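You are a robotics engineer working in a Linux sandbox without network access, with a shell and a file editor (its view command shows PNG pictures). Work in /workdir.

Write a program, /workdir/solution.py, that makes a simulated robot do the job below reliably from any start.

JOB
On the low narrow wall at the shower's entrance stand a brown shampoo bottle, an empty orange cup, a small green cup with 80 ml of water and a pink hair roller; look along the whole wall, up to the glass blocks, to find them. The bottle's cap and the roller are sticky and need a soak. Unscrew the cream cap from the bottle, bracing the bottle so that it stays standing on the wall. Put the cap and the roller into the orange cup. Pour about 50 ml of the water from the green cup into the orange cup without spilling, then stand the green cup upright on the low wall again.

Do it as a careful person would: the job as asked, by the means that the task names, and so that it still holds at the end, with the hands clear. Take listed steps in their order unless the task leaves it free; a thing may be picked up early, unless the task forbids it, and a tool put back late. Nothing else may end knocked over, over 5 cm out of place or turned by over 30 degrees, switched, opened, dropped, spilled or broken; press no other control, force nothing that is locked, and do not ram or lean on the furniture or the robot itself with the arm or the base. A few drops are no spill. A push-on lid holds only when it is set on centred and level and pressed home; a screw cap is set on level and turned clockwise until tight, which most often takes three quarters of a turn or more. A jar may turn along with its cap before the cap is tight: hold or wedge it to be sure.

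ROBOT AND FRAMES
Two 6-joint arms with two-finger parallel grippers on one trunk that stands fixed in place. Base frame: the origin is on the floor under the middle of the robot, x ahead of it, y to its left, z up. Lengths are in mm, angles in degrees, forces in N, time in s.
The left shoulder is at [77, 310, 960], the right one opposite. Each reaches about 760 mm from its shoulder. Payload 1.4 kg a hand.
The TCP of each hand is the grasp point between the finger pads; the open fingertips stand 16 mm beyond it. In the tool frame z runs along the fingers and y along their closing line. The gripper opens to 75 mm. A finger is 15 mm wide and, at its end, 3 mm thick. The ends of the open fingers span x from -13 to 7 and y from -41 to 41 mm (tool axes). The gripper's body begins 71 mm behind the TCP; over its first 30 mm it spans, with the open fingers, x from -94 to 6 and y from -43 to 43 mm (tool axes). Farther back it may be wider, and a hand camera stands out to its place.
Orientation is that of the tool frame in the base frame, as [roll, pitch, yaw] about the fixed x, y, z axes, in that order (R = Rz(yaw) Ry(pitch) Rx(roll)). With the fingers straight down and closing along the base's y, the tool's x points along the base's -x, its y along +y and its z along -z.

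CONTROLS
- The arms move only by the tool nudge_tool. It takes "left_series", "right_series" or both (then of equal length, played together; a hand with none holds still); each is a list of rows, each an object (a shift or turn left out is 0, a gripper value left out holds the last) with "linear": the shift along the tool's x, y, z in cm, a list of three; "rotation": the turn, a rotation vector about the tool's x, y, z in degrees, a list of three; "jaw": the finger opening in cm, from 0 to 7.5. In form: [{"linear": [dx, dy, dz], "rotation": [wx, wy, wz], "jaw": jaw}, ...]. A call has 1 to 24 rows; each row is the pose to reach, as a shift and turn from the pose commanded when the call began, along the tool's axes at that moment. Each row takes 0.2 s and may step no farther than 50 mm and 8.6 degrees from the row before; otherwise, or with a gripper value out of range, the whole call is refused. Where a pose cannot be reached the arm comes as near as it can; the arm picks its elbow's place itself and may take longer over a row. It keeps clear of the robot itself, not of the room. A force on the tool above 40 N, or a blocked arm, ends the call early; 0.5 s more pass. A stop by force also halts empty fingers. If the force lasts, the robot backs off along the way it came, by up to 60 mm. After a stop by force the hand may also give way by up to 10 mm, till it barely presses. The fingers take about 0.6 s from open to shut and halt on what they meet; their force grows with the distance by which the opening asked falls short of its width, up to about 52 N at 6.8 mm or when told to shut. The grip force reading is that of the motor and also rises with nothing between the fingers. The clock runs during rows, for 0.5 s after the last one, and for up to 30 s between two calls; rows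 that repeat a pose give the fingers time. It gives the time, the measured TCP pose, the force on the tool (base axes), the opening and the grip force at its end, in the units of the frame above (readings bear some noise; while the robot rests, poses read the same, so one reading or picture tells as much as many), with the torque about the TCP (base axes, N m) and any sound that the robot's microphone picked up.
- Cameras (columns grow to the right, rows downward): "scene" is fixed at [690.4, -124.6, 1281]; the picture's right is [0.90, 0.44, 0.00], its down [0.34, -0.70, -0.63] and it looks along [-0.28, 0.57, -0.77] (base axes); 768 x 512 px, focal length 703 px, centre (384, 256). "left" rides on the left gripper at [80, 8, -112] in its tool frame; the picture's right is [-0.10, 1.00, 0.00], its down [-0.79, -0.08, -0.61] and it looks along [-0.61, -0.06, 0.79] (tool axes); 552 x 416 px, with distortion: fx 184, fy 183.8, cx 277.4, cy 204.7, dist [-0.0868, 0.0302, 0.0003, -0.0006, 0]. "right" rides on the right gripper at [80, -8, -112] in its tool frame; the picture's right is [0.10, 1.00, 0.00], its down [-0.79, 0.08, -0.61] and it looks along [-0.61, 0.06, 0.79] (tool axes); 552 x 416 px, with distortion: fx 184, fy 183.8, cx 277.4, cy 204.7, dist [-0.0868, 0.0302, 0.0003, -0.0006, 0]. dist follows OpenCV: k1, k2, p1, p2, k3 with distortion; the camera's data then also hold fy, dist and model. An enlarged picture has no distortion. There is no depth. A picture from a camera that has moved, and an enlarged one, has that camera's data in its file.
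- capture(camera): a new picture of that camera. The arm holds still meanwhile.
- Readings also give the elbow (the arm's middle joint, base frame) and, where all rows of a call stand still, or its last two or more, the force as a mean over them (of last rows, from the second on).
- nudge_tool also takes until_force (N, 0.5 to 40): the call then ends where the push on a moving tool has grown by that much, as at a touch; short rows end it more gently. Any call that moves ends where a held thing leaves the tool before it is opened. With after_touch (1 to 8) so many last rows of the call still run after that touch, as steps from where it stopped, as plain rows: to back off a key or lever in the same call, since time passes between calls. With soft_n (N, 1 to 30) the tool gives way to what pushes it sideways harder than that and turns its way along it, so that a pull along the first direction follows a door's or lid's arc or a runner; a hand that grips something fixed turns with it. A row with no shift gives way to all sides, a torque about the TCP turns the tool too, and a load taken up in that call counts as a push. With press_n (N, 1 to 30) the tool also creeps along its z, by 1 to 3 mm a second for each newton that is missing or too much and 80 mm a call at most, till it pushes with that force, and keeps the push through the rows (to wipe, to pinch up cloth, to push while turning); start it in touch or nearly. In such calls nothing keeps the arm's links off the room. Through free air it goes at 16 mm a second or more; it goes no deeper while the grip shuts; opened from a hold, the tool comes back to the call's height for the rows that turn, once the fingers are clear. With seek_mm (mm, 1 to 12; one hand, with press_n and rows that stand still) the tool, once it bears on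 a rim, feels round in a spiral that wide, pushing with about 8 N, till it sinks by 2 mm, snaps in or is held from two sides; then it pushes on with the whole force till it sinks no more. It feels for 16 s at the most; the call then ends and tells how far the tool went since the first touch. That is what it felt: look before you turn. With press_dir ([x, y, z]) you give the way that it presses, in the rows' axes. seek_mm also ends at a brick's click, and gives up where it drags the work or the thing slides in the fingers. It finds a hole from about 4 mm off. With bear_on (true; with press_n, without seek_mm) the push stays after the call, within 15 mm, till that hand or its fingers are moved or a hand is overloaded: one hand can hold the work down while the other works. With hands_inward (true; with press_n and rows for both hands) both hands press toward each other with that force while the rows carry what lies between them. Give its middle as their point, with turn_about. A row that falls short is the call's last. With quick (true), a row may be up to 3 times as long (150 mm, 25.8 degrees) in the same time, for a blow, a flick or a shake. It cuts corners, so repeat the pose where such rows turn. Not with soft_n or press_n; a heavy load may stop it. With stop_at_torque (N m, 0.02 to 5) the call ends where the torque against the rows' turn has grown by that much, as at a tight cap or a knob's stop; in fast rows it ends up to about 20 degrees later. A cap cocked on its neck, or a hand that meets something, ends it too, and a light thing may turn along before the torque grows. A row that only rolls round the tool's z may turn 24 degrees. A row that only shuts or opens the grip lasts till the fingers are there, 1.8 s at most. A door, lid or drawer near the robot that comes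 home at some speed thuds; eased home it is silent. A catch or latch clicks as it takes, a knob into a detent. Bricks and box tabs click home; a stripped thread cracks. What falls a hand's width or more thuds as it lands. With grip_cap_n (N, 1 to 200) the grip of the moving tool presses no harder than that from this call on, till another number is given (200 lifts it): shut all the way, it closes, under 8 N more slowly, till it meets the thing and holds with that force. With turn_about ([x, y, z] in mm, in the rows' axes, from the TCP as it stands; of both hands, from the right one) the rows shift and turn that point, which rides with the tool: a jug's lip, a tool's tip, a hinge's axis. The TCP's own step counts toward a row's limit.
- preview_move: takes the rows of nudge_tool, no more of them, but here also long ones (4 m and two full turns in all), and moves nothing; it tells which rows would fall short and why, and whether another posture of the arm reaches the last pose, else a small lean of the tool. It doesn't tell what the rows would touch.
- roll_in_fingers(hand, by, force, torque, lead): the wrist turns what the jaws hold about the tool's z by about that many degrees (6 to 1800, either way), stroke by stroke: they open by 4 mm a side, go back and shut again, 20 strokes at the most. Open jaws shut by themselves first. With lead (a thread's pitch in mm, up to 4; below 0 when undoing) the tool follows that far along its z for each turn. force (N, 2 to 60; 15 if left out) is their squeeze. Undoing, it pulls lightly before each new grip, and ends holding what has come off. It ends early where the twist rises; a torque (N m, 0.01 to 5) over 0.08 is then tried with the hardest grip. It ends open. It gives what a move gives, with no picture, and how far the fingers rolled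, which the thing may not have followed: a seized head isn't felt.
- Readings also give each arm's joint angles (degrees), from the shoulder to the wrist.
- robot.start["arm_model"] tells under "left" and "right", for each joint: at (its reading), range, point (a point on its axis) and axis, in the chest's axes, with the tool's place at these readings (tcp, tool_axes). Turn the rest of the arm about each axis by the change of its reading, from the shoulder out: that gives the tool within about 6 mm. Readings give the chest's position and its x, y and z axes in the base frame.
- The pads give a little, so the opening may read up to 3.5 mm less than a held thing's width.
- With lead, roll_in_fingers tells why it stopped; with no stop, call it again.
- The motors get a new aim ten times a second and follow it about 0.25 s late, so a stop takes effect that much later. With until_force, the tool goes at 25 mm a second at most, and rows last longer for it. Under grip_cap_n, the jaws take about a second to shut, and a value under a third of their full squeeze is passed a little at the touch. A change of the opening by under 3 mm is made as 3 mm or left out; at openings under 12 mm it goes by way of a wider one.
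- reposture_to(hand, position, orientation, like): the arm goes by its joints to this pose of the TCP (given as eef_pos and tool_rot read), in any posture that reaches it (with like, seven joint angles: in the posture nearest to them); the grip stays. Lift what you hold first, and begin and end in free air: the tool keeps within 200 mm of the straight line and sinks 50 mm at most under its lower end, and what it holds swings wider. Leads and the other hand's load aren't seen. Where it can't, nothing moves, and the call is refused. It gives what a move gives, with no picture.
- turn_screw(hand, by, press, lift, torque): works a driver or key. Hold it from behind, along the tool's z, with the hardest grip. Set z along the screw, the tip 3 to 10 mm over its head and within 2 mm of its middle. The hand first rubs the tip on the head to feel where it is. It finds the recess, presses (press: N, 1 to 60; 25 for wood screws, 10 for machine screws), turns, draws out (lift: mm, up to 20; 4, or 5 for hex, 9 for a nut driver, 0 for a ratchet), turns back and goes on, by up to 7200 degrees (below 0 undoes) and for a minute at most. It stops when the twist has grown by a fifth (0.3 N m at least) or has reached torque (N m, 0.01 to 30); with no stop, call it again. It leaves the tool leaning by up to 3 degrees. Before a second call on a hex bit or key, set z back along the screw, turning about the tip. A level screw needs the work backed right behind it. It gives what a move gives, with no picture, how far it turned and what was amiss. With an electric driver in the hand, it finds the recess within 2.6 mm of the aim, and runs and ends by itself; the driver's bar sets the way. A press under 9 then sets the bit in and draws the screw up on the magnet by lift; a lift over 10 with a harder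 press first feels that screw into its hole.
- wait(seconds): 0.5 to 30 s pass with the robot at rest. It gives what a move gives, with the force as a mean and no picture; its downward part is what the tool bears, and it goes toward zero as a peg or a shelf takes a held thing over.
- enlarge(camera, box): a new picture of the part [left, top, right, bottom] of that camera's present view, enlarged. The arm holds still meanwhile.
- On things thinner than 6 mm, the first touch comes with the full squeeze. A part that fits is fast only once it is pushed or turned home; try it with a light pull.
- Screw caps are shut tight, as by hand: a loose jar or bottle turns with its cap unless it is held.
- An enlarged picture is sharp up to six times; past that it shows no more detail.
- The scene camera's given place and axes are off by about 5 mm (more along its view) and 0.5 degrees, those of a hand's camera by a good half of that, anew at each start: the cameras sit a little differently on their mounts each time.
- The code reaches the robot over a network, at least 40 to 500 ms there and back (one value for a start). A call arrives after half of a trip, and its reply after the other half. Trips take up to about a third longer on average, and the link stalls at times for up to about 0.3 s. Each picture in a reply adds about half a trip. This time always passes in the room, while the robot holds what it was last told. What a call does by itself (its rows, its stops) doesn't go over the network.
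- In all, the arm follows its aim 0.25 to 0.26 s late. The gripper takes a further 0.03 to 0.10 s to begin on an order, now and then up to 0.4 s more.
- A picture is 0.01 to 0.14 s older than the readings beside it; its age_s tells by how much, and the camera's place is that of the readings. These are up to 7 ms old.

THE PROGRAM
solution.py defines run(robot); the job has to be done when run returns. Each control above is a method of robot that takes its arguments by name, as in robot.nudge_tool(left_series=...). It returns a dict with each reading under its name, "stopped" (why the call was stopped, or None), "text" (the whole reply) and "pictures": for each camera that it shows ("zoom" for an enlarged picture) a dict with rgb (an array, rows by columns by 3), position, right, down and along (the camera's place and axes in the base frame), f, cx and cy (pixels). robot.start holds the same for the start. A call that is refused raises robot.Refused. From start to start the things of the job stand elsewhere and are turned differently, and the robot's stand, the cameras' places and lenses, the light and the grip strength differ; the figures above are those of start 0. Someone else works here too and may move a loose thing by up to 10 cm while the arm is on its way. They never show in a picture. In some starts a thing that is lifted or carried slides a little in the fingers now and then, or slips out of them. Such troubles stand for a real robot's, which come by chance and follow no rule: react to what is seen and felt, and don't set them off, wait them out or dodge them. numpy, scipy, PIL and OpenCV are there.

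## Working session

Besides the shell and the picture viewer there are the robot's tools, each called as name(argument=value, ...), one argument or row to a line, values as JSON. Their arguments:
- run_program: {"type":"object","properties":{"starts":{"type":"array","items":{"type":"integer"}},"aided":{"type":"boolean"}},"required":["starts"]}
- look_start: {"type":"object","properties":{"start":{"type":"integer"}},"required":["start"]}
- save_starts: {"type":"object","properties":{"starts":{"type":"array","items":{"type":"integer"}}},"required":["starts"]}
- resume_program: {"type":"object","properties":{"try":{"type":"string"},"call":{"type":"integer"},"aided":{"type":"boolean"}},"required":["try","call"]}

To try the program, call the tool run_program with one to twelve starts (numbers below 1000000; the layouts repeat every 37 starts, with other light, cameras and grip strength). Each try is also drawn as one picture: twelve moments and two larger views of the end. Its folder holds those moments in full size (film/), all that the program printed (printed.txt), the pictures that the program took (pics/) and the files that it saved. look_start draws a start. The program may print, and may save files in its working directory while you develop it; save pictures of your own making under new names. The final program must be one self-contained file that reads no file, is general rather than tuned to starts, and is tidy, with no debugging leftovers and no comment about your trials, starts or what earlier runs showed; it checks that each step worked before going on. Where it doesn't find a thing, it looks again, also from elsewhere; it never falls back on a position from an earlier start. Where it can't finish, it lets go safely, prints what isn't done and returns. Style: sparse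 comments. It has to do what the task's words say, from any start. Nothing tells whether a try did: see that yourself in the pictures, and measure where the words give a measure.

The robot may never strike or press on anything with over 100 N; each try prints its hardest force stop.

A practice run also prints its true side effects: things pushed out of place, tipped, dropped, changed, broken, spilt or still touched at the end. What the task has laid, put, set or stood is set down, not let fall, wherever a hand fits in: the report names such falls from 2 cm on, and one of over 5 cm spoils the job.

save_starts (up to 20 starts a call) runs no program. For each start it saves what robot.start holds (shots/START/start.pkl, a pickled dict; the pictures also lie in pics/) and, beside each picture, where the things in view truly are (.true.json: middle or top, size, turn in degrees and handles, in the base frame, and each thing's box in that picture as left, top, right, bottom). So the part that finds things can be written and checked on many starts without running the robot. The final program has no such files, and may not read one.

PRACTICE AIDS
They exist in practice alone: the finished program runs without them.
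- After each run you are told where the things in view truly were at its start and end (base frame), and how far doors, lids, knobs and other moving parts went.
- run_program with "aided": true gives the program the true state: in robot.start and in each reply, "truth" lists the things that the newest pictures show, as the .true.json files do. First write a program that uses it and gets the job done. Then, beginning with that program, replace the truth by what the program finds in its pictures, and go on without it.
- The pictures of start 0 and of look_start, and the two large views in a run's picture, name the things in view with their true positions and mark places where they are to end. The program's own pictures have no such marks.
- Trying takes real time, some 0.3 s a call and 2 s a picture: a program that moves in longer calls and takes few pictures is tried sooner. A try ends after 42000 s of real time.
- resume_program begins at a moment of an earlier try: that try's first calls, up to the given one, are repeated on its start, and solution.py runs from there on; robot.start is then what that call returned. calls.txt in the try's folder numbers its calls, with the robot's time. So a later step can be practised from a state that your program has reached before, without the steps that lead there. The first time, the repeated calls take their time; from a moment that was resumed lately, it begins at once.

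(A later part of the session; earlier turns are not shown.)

```bash
cd /workdir/dev; ls; wc -l geo.py vis.py fit.py kin.py room.py arm.py plan.py job.py; cat mk.sh; cat fit.py
```

```text
arm.py
base.py
e1.py
e10.py
e11.py
e12.py
e13.py
e14.py
e15.py
e16.py
e17.py
e18.py
e19.py
e2.py
e3.py
e4.py
e5.py
e6.py
e7.py
e8.py
e9.py
ed.py
exp.txt
fit.py
flex.pkl
geo.py
held.pkl
job.py
kin.py
mk.sh
mock.py
old
pic.py
plan.py
replay.py
room.py
self3.pkl
self5.pkl
shapefit.py
sheet.py
spy.py
t1.py
t10.py
t11.py
t12.py
t2.py
t3.py
t33.py
t4.py
t5.py
t6.py
t7.py
t8.py
t9.py
t_all.py
t_arms.py
t_ax.py
t_br.py
t_ck.py
t_dbg.py
t_find.py
t_flex.py
t_flex2.py
t_fric.py
t_hand.py
t_held.py
t_held2.py
t_k.py
t_lay.py
t_mock1.py
t_reach.py
t_reach2.py
t_rect.py
t_self.py
t_self2.py
t_self3.py
t_self4.py
t_tip.py
t_tip2.py
t_wall.py
t_wall2.py
t_wall3.py
t_wall4.py
t_wall5.py
t_wall6.py
t_wall7.py
t_wall8.py
t_wall9.py
t_water.py
t_water2.py
v0.py
vis.py
   73 geo.py
  227 vis.py
  168 fit.py
  134 kin.py
   96 room.py
  410 arm.py
  372 plan.py
  470 job.py
 1950 total
#!/bin/bash
cd /workdir/dev
python3 - geo.py vis.py fit.py kin.py room.py arm.py plan.py job.py "$@" <<'P'
import sys
open('../solution.py','w').write('\n\n\n'.join(open(f).read().strip('\n') for f in sys.argv[1:])+'\n')
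P
python3 -m py_compile ../solution.py
Match = collections.namedtuple("Match", "share hits total")


def fit(view, things, leeway, others=(), camera=None, reaches=(8, 5, 3, 2, 2)):
    """Move the things, and the camera if its covariance is given, till the outlines lie on the edges.

    leeway holds for each thing how far it may shift (mm) and turn (degrees).
    Returns for each thing how much of its outline matches, and the camera's remaining covariance.
    """
    size = 6 * len(things) + 6
    prior = np.diag(np.r_[np.full(6, 1e8), 1 / np.maximum(np.ravel(leeway), 1e-4) ** 2])
    if camera is not None:
        prior[:6, :6] = np.linalg.inv(camera)
    moved = np.zeros(size)
    for reach in reaches:
        H, g, matches = prior.copy(), -prior @ moved, []
        for i, thing in enumerate(things):
            hits = total = 0
            scale = view.f / np.linalg.norm(thing.p + 40 * UP - view.p)
            for colour, X, normals in view.outline(thing, [*things, *others]):
                offset, found = view.edges(colour, X, normals, max(reach, reach * scale))
                d = (X - view.p) @ view.R
                slope = np.c_[normals, -(normals * d[:, :2]).sum(1) / d[:, 2]] * view.f / d[:, 2:] @ view.R.T
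                J = np.zeros((len(X), size))
                J[:, :6] = -np.c_[slope, np.radians(np.cross(X - view.p, slope))]
                J[:, 6 * i + 6:6 * i + 12] = np.c_[slope, np.radians(np.cross(X - thing.p, slope))]
                noise = 0.35 + 0.3 * scale
                w = found / (1 + (offset / (noise * reach / 1.5)) ** 2) / noise ** 2 / 3
                H += J.T @ (J * w[:, None])
                g += J.T @ (w * offset)
                hits, total = hits + int(np.sum(found & (np.abs(offset) < 2 * noise))), total + len(X)
            matches.append(Match(hits / max(total, 1), hits, total))
        step = np.linalg.solve(H, g)
        moved += step
        for body, change in zip([view, *things], step.reshape(-1, 6)):
            body.p, body.R = body.p + change[:3], turn(change[3:]) @ body.R
    return matches, np.linalg.inv(H)[:6, :6]


def sound(match):
    return match.share > 0.55 and match.hits >= 18 or match.share > 0.36 and match.hits >= 26


def refit(view, thing, leeway, others=(), reaches=(8, 5, 3, 2, 2), extra=()):
    """A fitted copy of a thing, and its match. Against the light the green cup shows only as a dark shape."""
    fitted = Thing(thing.name, thing.p, thing.R, [*thing.parts, *extra])
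    (match,), _ = fit(view, [fitted], [leeway], others, reaches=reaches)
    if thing.name == "green" and not sound(match):
        shape = Thing(thing.name, thing.p, thing.R, [("dark", points) for _, points in thing.parts])
        (shape_match,), _ = fit(view, [shape], [leeway], others, reaches=reaches)
        if shape_match.share > 0.6:
            fitted, match = shape, shape_match
    return Thing(thing.name, fitted.p, fitted.R, thing.parts), match


def standing(thing, shift):
    return [shift, shift, 0, 0, 0, 3 * shift * (thing.name == "bottle")]


def resemblance(view, name, spots):
    """How much the picture looks like that thing standing at each of the spots."""
    colour, narrow, wide, height = SIZES[name]
    side = unit(np.cross(UP, spots - view.p))[:, None]
    rise = np.array([0.05, 0.25, 0.5, 0.85, 0.93])[:, None] * height * UP
    like = view.likeness(colour)
    seen = lambda across: sample(like, view.project(spots[:, None] + rise + across * side))
    inside = sum(seen(k * narrow) for k in (-0.85, -0.4, 0.4, 0.85)) / 4
    if name == "bottle":
        inside[:, 1:3] = inside[:, [0, 3]]
    score = (inside - 0.4 * (seen(wide + 7) + seen(-wide - 7))).mean(1)
    if name == "bottle":
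        score += 0.2 * sample(view.likeness("cream"), view.project(spots + 178 * UP)) * (inside.mean(1) > 0.1)
    return score


def find(view, model, spots, others=()):
    """The best match for a thing among the spots, or None."""
    score = resemblance(view, model.name, spots)
    best, best_share = None, 0.5
    for _ in range(4):
        k = score.argmax()
        if score[k] < 0.12 or best_share > 0.8:
            break
        score[np.linalg.norm(spots - spots[k], axis=1) < 25] = 0
        for yaw in range(-60, 91, 30) if model.name == "bottle" else [0]:
            thing = model.copy()
            thing.p, thing.R = spots[k].copy(), turn(yaw * UP) @ thing.R
            (match,), _ = fit(view, [thing], [standing(thing, 20)], others, reaches=(12, 8, 5, 3, 2, 2))
            if sound(match) and match.share > best_share:
                best, best_share = thing, match.share
    return best


def waterline(view, cup):
    """The height at which the grey water meets the green cup's far side, or None."""
    heights = np.arange(3, 58, 0.25)
    away = aim(bearing(cup.p - view.p) + np.arange(-20, 21, 5), 0)[..., 2]
    X = cup.p + heights[:, None, None] * UP + (23.3 + 0.09 * heights)[:, None, None] * away
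    at_rim = X + (view.p - X) * (cup.p[2] + 60 - X[..., 2:]) / (view.p[2] - X[..., 2:])
    open_to_view = np.linalg.norm((at_rim - cup.p)[..., :2], axis=-1).max(1) < 26
    heights, X = heights[open_to_view], X[open_to_view]
    saturation = np.median(sample(view.hsv[..., 1], view.project(X)), axis=1)
    rise = saturation[8:] - saturation[:-8]
    k = rise.argmax()
    if rise[k] < 0.15 or not view.shows(X[k:k + 9]).all():
        return None
    return np.interp((saturation[k] + saturation[k + 8]) / 2, np.sort(saturation[k:k + 9]), heights[k:k + 9])


def shows_inside(view, cup, name):
    """Whether the roller, or the cap as a pale patch on the floor, shows in the orange cup from right above."""
    disc = grid(np.arange(-24, 25), np.arange(-24, 25), [24])
    q = view.project(cup.p + disc[np.hypot(*disc[:, :2].T) < 24])
    _, saturation, value = sample(view.hsv, q).T
    like = sample(view.likeness("pink"), q) if name == "roller" else (saturation < 0.52) & (value > 30)
    return like.mean() > 0.15


def room_bearing(view):
    """The bearing of the room's walls; the view's camera is levelled by them."""
    given = view.R

    def support(guess):
        view.R = given
        return np.trace(view.align(turn(guess * UP), (2, 1, 0.5)))

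    guess = max(range(0, 90, 5), key=support)
    view.R = given
    view.align(turn(guess * UP), (2, 1, 0.6, 0.4, 0.3))
    swing = turn_of(view.R @ given.T)[2]
    view.R = turn(-swing * UP) @ view.R
    return guess - swing


def find_wall(view, R, near, span, step):
    """Score and middle of the wall's top, two dark tiles in a white frame, with its long side along R's x."""
    u, v = (np.arange(-a - b, a + b + 0.1, step) for a, b in zip(span, (260, 42)))
    X = (near + grid(u, v, [0]) @ R.T).reshape(len(u), len(v), 3)
    shade = np.log(sample(view.rgb, view.project(X)).min(-1) + 10)
    seen, k = view.shows(X), round(2 / step)
    index = lambda mm, half: round((mm + half) / step)
    score = 0
    for axis, edges in ((0, ((-249, -1), (53, 1), (59, -1), (235, 1))), (1, ((-33, -1), (33, 1)))):
        rise = np.clip(np.roll(shade, -k, axis) - np.roll(shade, k, axis), -1, 1)
        rise = np.tanh(4 * rise) * np.roll(seen, -k, axis) * np.roll(seen, k, axis)
        template = np.zeros((index(260, 260) + 1, index(42, 42) + 1), np.float32)
        for at, sign in edges:
            if axis == 0:
                template[index(at, 260), index(-28, 42):index(28, 42)] = 2 * sign
            else:
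                template[index(-245, 260):index(230, 260), index(at, 42)] = sign
        score = score + cv2.matchTemplate(rise.astype(np.float32), template, cv2.TM_CCORR) * step / 1400
    score = cv2.GaussianBlur(score, (0, 0), 1 / step)
    i, j = np.unravel_index(score.argmax(), score.shape)
    return score[i, j], near + R @ [i * step - span[0], j * step - span[1], 0]


def post_contrast(view, R, middle):
    """How plainly the white edges of the glass wall rise from the end of the wall that R's x points to."""
    contrast = 0
    for v in (-38, 38):
        foot = middle + R @ [247, v, 0]
        across = np.arange(-14, 15)[:, None, None] * unit(np.cross(UP, foot - view.p))
        X = foot + across + np.arange(20, 300, 5)[:, None] * UP
        shade = np.log(sample(view.rgb, view.project(X)).min(-1) + 10)
        rise = (np.tanh(3 * (shade[4:] - shade[:-4])) * view.shows(X)[4:] * view.shows(X)[:-4]).mean(1)
        contrast += np.ptp(rise) / 4
    return contrast
```

```bash
cd /workdir/dev; cat room.py; cat t_wall8.py; cat t_wall3.py
```

```text
WALL_HEIGHT = 440.0
WALL_END = 245.0
STANDING = ("orange", "green", "roller", "bottle")

# Boxes in the wall's frame: x along it toward the glass blocks, z up from its top.
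FURNITURE = {"wall": ((-255, -40, -500), (WALL_END, 40, 0)), "glass": ((WALL_END, -42, -500), (2000, 42, 2000)),
             "washer": ((-1200, -1200, -500), (-360, -310, 415)), "vanity": ((-1200, 560, -500), (2000, 1200, 430))}


class Room:
    """The low wall, the things that stand on it, and the scene camera that watches them."""

    def __init__(self, robot):
        self.robot, self.arms = robot, []
        self.things, self.sighted = {}, {}
        self.cap_tight, self.guard = True, 10.0
        self.level = np.eye(3)
        self.origin = self.R = self.eye = self.box = None

    def spot(self, u, v=0.0, z=0.0):
        return self.origin + np.stack(np.broadcast_arrays(u, v, z), -1) @ self.R.T

    def local(self, X):
        return (X - self.origin) @ self.R

    def along(self, thing):
        return self.local(thing.p)[0]

    def distance(self, X, spare):
        """Distance to what stands in the room; spare names what may come nearer, and by how much."""
        Y = self.local(X)
        gaps = [box_distance(Y, *box) + spare.get(name, 0) for name, box in FURNITURE.items()]
        gaps += [thing.distance(X) + spare.get(name, 0) for name, thing in self.things.items()]
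        return functools.reduce(np.minimum, gaps)

    def mask(self, view, arms):
        for arm in arms:
            centres, radii = arm.cloud(arm.q)
            view.cover(centres, radii + 9 + arm.vagueness())
        if self.R is not None and self.local(view.p)[0] > WALL_END:
            view.paint(view.free, self.spot(*grid([WALL_END], [-42, 42], np.arange(0, 1000, 50)).T), 0, 2)

    def scene(self, box=None):
        reply = self.robot.enlarge(camera="scene", box=box) if box else self.robot.capture(camera="scene")
        view = View(reply["pictures"]["zoom" if box else "scene"])
        view.R = self.level @ view.R
        self.mask(view, self.arms)
        return view

    def locate_wall(self):
        self.level = np.eye(3)
        view = self.eye = self.scene()
        given = view.R
        heading = room_bearing(view)
        self.level = view.R @ given.T
        spots = grid(np.arange(180, 820, 6), np.arange(-500, 700, 6), [WALL_HEIGHT])
        found = [thing for thing in (find(view, Thing(name, UP), spots) for name in STANDING[:3]) if thing]
        for thing in found:
            for _, points in thing.solids():
                view.paint(view.free, points, 0, 2)
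        best = 0.6
        for thing, quarter in itertools.product(found, range(4)):
            R = turn((heading + 90 * quarter) * UP)
            score, middle = find_wall(view, R, thing.p, (240, 40), 1)
            if score > 0.25 and score + post_contrast(view, R, middle) > best:
                best, self.origin, self.R = score + post_contrast(view, R, middle), middle, R
        if self.R is not None:
            self.box = view.frame(self.spot(*grid((-270, 260), (-60, 60), (0, 195)).T))
        return self.R is not None

    def search(self, view, name):
        """Look for a thing all along the wall."""
        spots = self.spot(*grid(np.arange(-248, 232, 4), np.arange(-32, 33, 4)).T)
        known = self.things.get(name)
        thing = find(view, known or Thing(name, UP), spots, [t for t in self.things.values() if t is not known])
        if thing and known and thing.R[:, 0] @ known.R[:, 0] < 0:
            thing = thing.moved(thing.p, 180)
        return thing if thing and abs(self.local(thing.p)[1]) < 42 else None

    def survey(self, names):
        """Check the things' places with the scene camera; returns those that are seen."""
        view, seen = self.scene(self.box), set()
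        for name in names:
            known, thing = self.things.get(name), None
            if known:
                thing, match = refit(view, known, standing(known, 4), self.things.values(), (4, 3, 2, 2))
            if not (known and sound(match) and match.share > 0.5):
                thing = self.search(view, name)
            if not thing:
                continue
            seen.add(name)
            if known and min(np.linalg.norm(thing.p - p) for p in (known.p, self.sighted.get(name, known.p))) < 4:
                self.sighted.setdefault(name, thing.p)
            else:
                self.things[name], self.sighted[name] = thing, thing.p
        return seen
from t_wall5 import *
def resp(view,shade,R,middles,a,b,w,way=None,n=12):
    X=middles[:,None]+np.linspace(a,b,n)@R.T
    side=w*unit(np.cross(R@np.subtract(b,a),X.mean((0,1))-view.p))
    l,c,r=(sample(shade,view.project(X+k*side),cv2.BORDER_REPLICATE) for k in(-1,0,1))
    if way is None: return np.nan_to_num(np.tanh(6*(c-np.maximum(l,r)))).mean(1)
    return np.nan_to_num(np.tanh(4*(r-l)*np.sign(side@R@way))).mean(1)
def feats(view,R,M):
    shade=np.log(view.rgb.min(2)+10); shade[view.free<1]=np.nan
    e=(view.p-M.mean(0))@R; s=np.sign(e[1]); f=lambda *a,**k:resp(view,shade,R,M,*a,**k)
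    X,Y,Z=np.eye(3); cross=lambda u,w,way=None:f((u,-27,0),(u,27,0),w,way)
    return np.array([
      f((-245,33*s,0),(235,33*s,0),2,s*Y,n=30),f((-245,-33*s,0),(235,-33*s,0),2,-s*Y,n=30),f((-245,40*s,-10),(235,40*s,-10),2,Z,n=30), #0-2
      cross(-249,2,-X),cross(-256,2,X),cross(53,2,X),cross(59,2,-X),cross(235,2,X), #3-7
      f((242,36*s,15),(242,36*s,250),2,X+s*Y*(e[0]<200)),f((243,-33*s,15),(243,-33*s,250),2,-s*Y)*(e[0]<200), #8,9
      f((-256,40*s,-15),(-256,40*s,-200),2,X),f((-250,40*s,-15),(-250,40*s,-200),2,-X), #10,11
      cross(-252,8),cross(56,6),cross(241,9),f((246,38*s,15),(246,38*s,250),9),f((245,-36*s,15),(245,-36*s,250),7)*(e[0]<200), #12-16
      f((-245,33*s,0),(-215,33*s,0),2,s*Y),f((-295,33*s,0),(-265,33*s,0),2,s*Y),f((-245,40*s,-10),(-215,40*s,-10),2,Z),f((-295,40*s,-10),(-265,40*s,-10),2,Z), #17-20
      f((205,40*s,-10),(235,40*s,-10),2,Z),f((255,40*s,-10),(285,40*s,-10),2,Z), #21,22
      f((-150,40*s,-20),(-150,40*s,-180),6),f((50,40*s,-20),(50,40*s,-180),6),
      ]).T
out={}
for i in sorted(D)[int(sys.argv[1])::2]:
    view,found,O,R=load(i)
    L=np.array([t.p for t in found])@R
    lo,hi=L.max(0)-[228,40,0],L.min(0)+[242,40,0]
    M=grid(np.arange(lo[0],hi[0],1.5),np.arange(lo[1],hi[1],1.5),[440])@R.T
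    out[i]=np.c_[np.zeros(len(M)),((M-O)@R)[:,:2],feats(view,R,M)].astype(np.float32)
pickle.dump(out,open(f'/tmp/feat{sys.argv[1]}.pkl','wb'))
from mock import *
import glob
for f in ['job']: exec(compile(open(f+'.py').read(),f+'.py','exec'))
ids=sorted(int(d.split('/')[-1]) for d in glob.glob('/workdir/shots/*'))
k,n=int(sys.argv[1]),int(sys.argv[2])
ids=[int(a) for a in sys.argv[3:]] or ids[k::n]
for i in ids:
    s,T=loadshot(i); r=Rob(); r.start=s; r.capture=lambda camera:s; L=T['shower ledge']
    job=Job(r); room=job.room; t=time.process_time()
    if not room.locate_wall(): print(i,i%37,'NOT FOUND',flush=True); continue
    t=time.process_time()-t
    view=room.scene(); E=[]; out=''
    for name in STANDING:
        th=room.search(view,name)
        if th: room.things[name]=th
        if th and NM[name] in T: E.append(th.p[:2]-T[NM[name]]['centre'][:2])
        else: out+=' no '+name
    m=np.median(E,0); e=((room.origin-L['top']-np.r_[m,0])@room.R)[:2]; dy=wrap(bearing(room.R[:,0])-L['yaw']-90)
    print(i,i%37,'BAD' if np.abs(e).max()>4 or abs(dy)>2 else 'ok',e,f'{dy:.1f}',m,f'spread {np.abs(E-m).max():.1f}',out,getattr(room,'dbg',''),f'{t:.1f}s',flush=True)
```

```bash
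cd /workdir/dev; cat geo.py vis.py; cat t_wall5.py; cat mock.py
```

```text
"""Unscrew the shampoo cap, put it and the hair roller into the orange cup, and pour 50 ml of water over them."""
import collections
import contextlib
import functools
import itertools

import cv2
import numpy as np
from scipy.spatial import ConvexHull, cKDTree
from scipy.spatial.transform import Rotation

UP = np.array([0.0, 0.0, 1.0])


class Trouble(Exception):
    """A step that could not be done."""


class NoWay(Trouble):
    """A goal that an arm has no clear way to."""


@contextlib.contextmanager
def supposing(subject, **values):
    before = {name: getattr(subject, name) for name in values}
    vars(subject).update(values)
    try:
        yield
    finally:
        vars(subject).update(before)


def unit(v):
    v = np.asarray(v, float)
    return v / np.linalg.norm(v, axis=-1, keepdims=True)


def turn(vector):
    return cv2.Rodrigues(np.radians(np.asarray(vector, float)))[0]


def turn_of(R):
    return Rotation.from_matrix(R).as_rotvec(degrees=True)


def upright(columns):
    u, _, vt = np.linalg.svd(np.column_stack(columns))
    return u @ vt


def bearing(v):
    return np.degrees(np.arctan2(v[1], v[0]))


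def wrap(angle, period=360.0):
    return (angle + period / 2) % period - period / 2


def grid(*axes):
    return np.stack(np.meshgrid(*axes, indexing="ij"), -1).reshape(-1, len(axes)).astype(float)


def ramp(x, low, high):
    return np.clip((x - low) / (high - low), 0, 1)


def corner(*excess):
    """Signed distance to a solid from the distances to its faces."""
    return np.sqrt(sum(np.maximum(e, 0) ** 2 for e in excess)) + np.minimum(functools.reduce(np.maximum, excess), 0)


def box_distance(X, low, high):
    return corner(*(np.maximum(low[i] - X[..., i], X[..., i] - high[i]) for i in range(3)))
def lathe(*rings, power=2.0):
    """Corner points of a convex solid; a ring is (height, radius) or (height, half length, half width)."""
    t = np.linspace(0, 2 * np.pi, 32, endpoint=False)
    c, s = (np.sign(w) * np.abs(w) ** (2 / power) for w in (np.cos(t), np.sin(t)))
    return np.vstack([np.c_[r[1] * c, r[-1] * s, np.full(32, float(r[0]))] for r in rings])


SHAPES = {
    "orange": [("orange", lathe((0, 27.9), (95, 34)))],
    "green": [("green", lathe((0, 24.5), (60, 29.9)))],
    "roller": [("pink", lathe((0, 19.2), (2, 19.2))), ("pink", lathe((2, 17.5), (58, 17.5))),
               ("pink", lathe((58, 19.2), (60, 19.2)))],
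    "bottle": [("brown", lathe((0, 32.2, 19), (4, 34, 20.7), (139.5, 34, 20.7), (150, 30.6, 18.5),
                               (158, 23.6, 14), (162, 14, 9), power=2.3)),
               ("cream", lathe((164.6, 15.5), (183.4, 15.5), (185.4, 14)))],
    "cap": [("cream", lathe((0, 15.5), (18.8, 15.5), (20.8, 14)))],
}
GREEN_RIM = [("rim", lathe((60, 29.9)))]

# Colour, narrowest and widest radius, height.
SIZES = {"orange": ("orange", 27.9, 34, 95), "green": ("green", 24.5, 29.9, 60), "roller": ("pink", 17.5, 19.2, 60),
         "bottle": ("brown", 20.7, 34, 158), "cap": ("cream", 15.5, 15.5, 20.8)}

# Hue, hue tolerance, saturation ramp, and a channel mix that drops at the outline.
COLOURS = {
    "orange": (28, 11, (0.3, 0.5), (1, 0, -1)),
    "brown": (13, 8, (0.3, 0.5), (1, -0.6, -0.4)),
    "green": (130, 25, (0.18, 0.32), (-0.6, 1, -0.4)),
    "rim": (130, 25, (0.18, 0.32), (-0.6, 1, -0.4)),
    "pink": (322, 30, (0.05, 0.11), (0.55, -1, 0.45)),
    "cream": (52, 30, (0.005, 0.025), (0.3, 0.5, 0)),
    "dark": (0, 180, (-2, -1), (-0.3, -0.5, -0.2)),
}


class Thing:
    def __init__(self, name, p, R=None, parts=None):
        self.name, self.parts = name, list(parts or SHAPES[name])
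        self.p = np.array(p, float)
        self.R = np.eye(3) if R is None else R

    def solids(self):
        return [(colour, points @ self.R.T + self.p) for colour, points in self.parts]

    def copy(self):
        return Thing(self.name, self.p, self.R.copy(), self.parts)

    def out_of(self, p, R):
        """The thing in the world, if it lies so in the frame p, R."""
        return Thing(self.name, p + R @ self.p, R @ self.R, self.parts)

    def into(self, p, R):
        return Thing(self.name, (self.p - p) @ R, R.T @ self.R, self.parts)

    def moved(self, p, yaw=0.0):
        return Thing(self.name, p, turn(yaw * UP) @ self.R, self.parts)

    def distance(self, X):
        _, narrow, wide, height = SIZES[self.name]
        x, y, z = np.moveaxis((X - self.p) @ self.R, -1, 0)
        out = np.hypot(x, y)
        if self.name == "bottle":
            size = (np.abs(x / wide) ** 2.3 + np.abs(y / narrow) ** 2.3 + 1e-9) ** (-1 / 2.3)
            side = out * (1 - size * np.interp(z, (140, 150, 158), (1, 0.9, 0.7)))
            return np.minimum(corner(side, z - height), corner(out - 15.5, z - 186))
        side = out - np.interp(z, (0, height), (narrow, wide))
        return corner(np.abs(side + 1.75) - 1.75 if self.name == "orange" else side, z - height)


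def sample(image, q, border=cv2.BORDER_CONSTANT):
    flat = np.nan_to_num(np.clip(q.reshape(-1, 2), -9e3, 9e3)).astype(np.float32)
    count = len(flat)
    flat = np.vstack([flat, np.zeros((-count % 1024, 2), np.float32)]).reshape(-1, 1024, 2)
    out = cv2.remap(image, flat, None, cv2.INTER_LINEAR, borderMode=border)
    return out.reshape(-1, *image.shape[2:])[:count].reshape(q.shape[:-1] + image.shape[2:])


class View:
    """A picture without distortion and the pose of its camera."""

    def __init__(self, picture):
        self.raw = np.ascontiguousarray(picture["rgb"])
        self.f = picture["f"]
        self.centre = np.array([picture["cx"], picture["cy"]]) - 0.5
        self.p = np.array(picture["position"], float)
        self.R = upright([picture["right"], picture["down"], picture["along"]])
        rgb = self.raw.astype(np.float32)
        grey = rgb.mean(2)
        plain = (grey > 40) & (grey < 235) & (np.ptp(rgb, axis=2) < 0.22 * grey)
        cast = np.median(rgb[plain] / grey[plain, None], axis=0) if plain.sum() > 500 else 1
        cast = 1 + (cast - 1) * ramp(rgb.max(2, keepdims=True), 255, 200)
        self.rgb = cv2.GaussianBlur((rgb / cast).astype(np.float32), (0, 0), 0.7)
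        self.hsv = cv2.cvtColor(self.rgb, cv2.COLOR_RGB2HSV)
        self.free = np.zeros(grey.shape, np.float32)
        self.free[2:-2, 2:-2] = 1
        self.near = np.full(grey.shape, 1e4, np.float32)
        self.maps = {}

    def project(self, X):
        d = (X - self.p) @ self.R
        return d[..., :2] / np.maximum(d[..., 2:], 1) * self.f + self.centre

    def frame(self, points):
        """The part of the picture that holds the points."""
        q, size = self.project(points), np.array(self.free.shape[::-1]) - 1
        half = np.minimum(size * max(np.ptp(q, axis=0) / size) / 2 + 4, size / 2)
        middle = np.clip((q.min(0) + q.max(0)) / 2, half, size - half)
        return np.r_[middle - half, middle + half].astype(int).tolist()

    def rays(self, q):
        return np.c_[(q - self.centre) / self.f, np.ones(len(q))]

    def likeness(self, colour):
        if colour not in self.maps:
            hue, tolerance, saturation, _ = COLOURS[colour]
            h, s, v = cv2.split(self.hsv)
            like = ramp(np.abs(wrap(h - hue)), tolerance + 7, tolerance) * ramp(s, *saturation)
            if colour == "cream":
                like *= ramp(s, 0.36, 0.26) * ramp(v, 60, 100)
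            else:
                like *= ramp(v, 130, 40) if colour == "dark" else ramp(s * v, 6, 14)
            self.maps[colour] = like.astype(np.float32)
        return self.maps[colour]

    def hull(self, points):
        """Corners of a solid's outline, or None if it is not ahead of the camera."""
        points = points[(points - self.p) @ self.R[:, 2] > 8]
        if len(points) < 4:
            return None
        return points[cv2.convexHull(self.project(points).astype(np.float32), returnPoints=False)[:, 0]]

    def paint(self, image, points, value, margin=0):
        corners = self.hull(points)
        if corners is not None:
            polygon = np.clip(self.project(corners), -9e3, 9e3).round().astype(np.int32)
            cv2.fillConvexPoly(image, polygon, value)
            if margin:
                cv2.polylines(image, [polygon], True, value, 2 * margin)

    def cover(self, centres, radii):
        """Note balls that hide what lies behind them."""
        depth = (centres - self.p) @ self.R[:, 2]
        spots = np.clip(self.project(centres), -9e3, 9e3).round().astype(int)
        for i in np.argsort(-depth):
            if depth[i] > radii[i]:
                cv2.circle(self.near, spots[i].tolist(), int(radii[i] * self.f / depth[i]), float(depth[i]), -1)

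    def shows(self, X):
        q = self.project(X)
        return (sample(self.free, q) > 0.99) & (sample(self.near, q) > (X - self.p) @ self.R[:, 2])

    def outline(self, thing, others):
        """Per part: colour, the points of its outline that nothing hides, and their normals in the picture."""
        shown = self.free.copy()
        distance = lambda t: np.linalg.norm((t.p - self.p)[:2])
        for other in others:
            if other.name != thing.name and distance(other) < distance(thing):
                for _, points in other.solids():
                    self.paint(shown, points, 0, 2)
        solids = thing.solids()
        found = []
        for i, (colour, points) in enumerate(solids):
            corners = self.hull(points)
            if corners is None or ((points - self.p) @ self.R[:, 2]).min() < 20:
                continue
            corners = np.vstack([corners, corners[:1]])
            steps = np.diff(self.project(corners), axis=0)
            run = np.r_[0, np.cumsum(np.hypot(*steps.T) + 1e-6)]
            at = np.linspace(0, run[-1], int(np.clip(run[-1] / 3, 16, 110)), endpoint=False)
            k = np.searchsorted(run, at, "right") - 1
            X = corners[k] + (corners[k + 1] - corners[k]) * ((at - run[k]) / np.diff(run)[k])[:, None]
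            normals = unit(steps[k] + 1e-9) @ np.array([[0, -1], [1, 0]])
            seen = shown.copy()
            for j, (other_colour, other_points) in enumerate(solids):
                if j != i and colour not in ("cream", "rim"):
                    self.paint(seen, other_points, 0, 2 if other_colour == "cream" else 0)
            keep = (sample(seen, self.project(X) + normals) > 0.99) & self.shows(X)
            if keep.any():
                found.append((colour, X[keep], normals[keep]))
        return found

    def edges(self, colour, X, normals, reach):
        """How far along each normal the colour ends, and where such an end was found."""
        t = np.arange(-reach - 6, reach + 6.1, 0.5)
        q = self.project(X)[:, None] + normals[:, None] * t[:, None]
        like = sample(self.likeness(colour), q)
        key = sample(self.rgb, q) @ np.array(COLOURS[colour][3], np.float32)
        clear = sample(self.free, q)[:, 12:-12] > 0.99
        window = lambda a, shift: a[:, 12 + shift:len(t) - 12 + shift]
        inside = (window(like, -3) + window(like, -5) + window(like, -7)) / 3
        outside = np.minimum(window(like, 6), window(like, 9))
        drop = window(key, -1) - window(key, 1)
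        if colour == "cream":
            drop = np.abs(drop)
        score = drop * inside * (1 - outside * (0.7 if colour in ("cream", "dark", "rim") else 1))
        t = t[12:-12]
        k = np.clip((score * clear / (1 + (t / reach) ** 2)).argmax(1), 1, len(t) - 2)
        i = np.arange(len(X))
        for _ in range(2):
            k = np.clip(k + np.argmax([drop[i, k - 1], drop[i, k], drop[i, k + 1]], 0) - 1, 1, len(t) - 2)
        a, b, c = drop[i, k - 1], drop[i, k], drop[i, k + 1]
        offset = t[k] + 0.25 * np.clip((a - c) / np.minimum(a - 2 * b + c, -1e-6), -1, 1)
        return offset, (score[i, k] > 1.5) & clear[i, k] & (b >= np.maximum(a, c))

    def lines(self):
        return cv2.createLineSegmentDetector().detect(cv2.cvtColor(self.raw, cv2.COLOR_RGB2GRAY))[0]

    def align(self, room, scales):
        """Turn the camera till the straight edges in view run along the room's axes."""
        if self.lines is None:
            return np.zeros((3, 3))
        a, b = self.lines[:, 0, :2].astype(float), self.lines[:, 0, 2:].astype(float)
        length = np.hypot(*(a - b).T)
        keep = (length > 14) & (sample(self.free, (a + b) / 2) > 0.5)
        a, b, noise = self.rays(a[keep]), self.rays(b[keep]), np.hypot(0.15, 12 / length[keep])
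        normal, middle, i = unit(np.cross(a, b)), unit(a + b), np.arange(len(a))
        for scale in np.repeat(scales, 2):
            axes = self.R.T @ room
            sine = np.sqrt(np.maximum(1 - (middle @ axes) ** 2, 0.02))
            errors = np.degrees(normal @ axes / sine)
            k = np.abs(errors).argmin(1)
            J = np.cross(normal @ self.R.T, room.T[k]) / sine[i, k][:, None]
            w = 1 / noise ** 2 / (1 + (errors[i, k] / np.hypot(scale, noise)) ** 2) ** 2
            information = J.T @ (J * w[:, None])
            self.R = turn(-np.linalg.solve(information + np.eye(3), J.T @ (w * errors[i, k]))) @ self.R
        return information
from mock import *
D={**pickle.load(open('/tmp/wall0.pkl','rb')),**pickle.load(open('/tmp/wall1.pkl','rb'))}
def load(i):
    s,T=loadshot(i); view=View(s['pictures']['scene']); view.R,heading,F,O,yaw=D[i]
    found=[Thing(*f) for f in F]
    for thing in found:
        for _, points in thing.solids(): view.paint(view.free, points, 0, 2)
    heading=yaw+wrap(heading-yaw,90)
    return view,found,O,turn(heading*UP)
if __name__=='__main__':
    # mean rectified pictures of the wall's faces
    acc={}
    for i in sorted(D):
        view,found,O,R=load(i); e=(view.p-O)@R
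        faces={'top':(grid(np.arange(-300,301,1),np.arange(-60,61,1),[0]),True,(601,121)),
               'front':(grid(np.arange(-300,401,1),[40],np.arange(300,-251,-1)),e[1]>100,(701,551)),
               'back':(grid(np.arange(-300,401,1),[-40],np.arange(300,-251,-1)),e[1]<-100,(701,551)),
               'post':(grid([245],np.arange(-60,61,1),np.arange(300,-251,-1)),e[0]<100,(121,551)),
               'end':(grid([-255],np.arange(-60,61,1),np.arange(300,-251,-1)),e[0]<-350,(121,551))}
        for k,(X,ok,sh) in faces.items():
            if ok:
                X=O+X@R.T; g=np.log(sample(view.rgb,view.project(X)).min(-1)+10); w=view.shows(X)
                g=g-np.median(g[w]) if w.any() else g
                a=acc.setdefault(k,[0,0,0]); a[0]=a[0]+(g*w).reshape(sh).T; a[1]=a[1]+w.reshape(sh).T; a[2]+=1
    im={k:np.clip(128+110*a[0]/np.maximum(a[1],1),0,255).astype(np.uint8) for k,a in acc.items()}; print({k:a[2] for k,a in acc.items()})
    row=np.hstack([im[k] for k in('front','back','post','end')]); top=np.zeros((121,row.shape[1]),np.uint8); top[:,:601]=im['top']
    cv2.imwrite('/tmp/p.png',np.vstack([top,row])); pickle.dump(im,open('/tmp/faces.pkl','wb'))
from v0 import loadshot
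import time,sys,pickle
for f in ['geo','vis','fit','kin','room','arm','plan']: exec(compile(open(f+'.py').read(),f+'.py','exec'))
np.set_printoptions(precision=1, suppress=True, linewidth=200)
NM={'green':'dosing cup','roller':'heated roller','orange':'rinsing cup','bottle':'shampoo bottle'}
class Rob:
    def preview_move(s,**k): return {'text':''}
def world(i,seed=None):
    s,T=loadshot(i); r=Rob(); r.start=s; room=Room(r); L=T['shower ledge']
    room.origin=np.array(L['top'],float); room.R=turn([0,0,L['yaw']+90])
    room.things={k:Thing(k,T[n]['centre'][:2]+[440],turn([0,0,T[n]['yaw']])) for k,n in NM.items()}
    left,right=Arm(r,room,'left'),Arm(r,room,'right')
    left.q=np.array([30,10,100,60,0,0.]); right.q=np.array([-30,10,100,60,0,0.])
    if seed is not None:
        g=np.random.default_rng(seed+i)
        for a in (left,right): a.flaws=a.flaws+0.5*SPREAD*g.normal(size=len(SPREAD))
    return room,left,right
```

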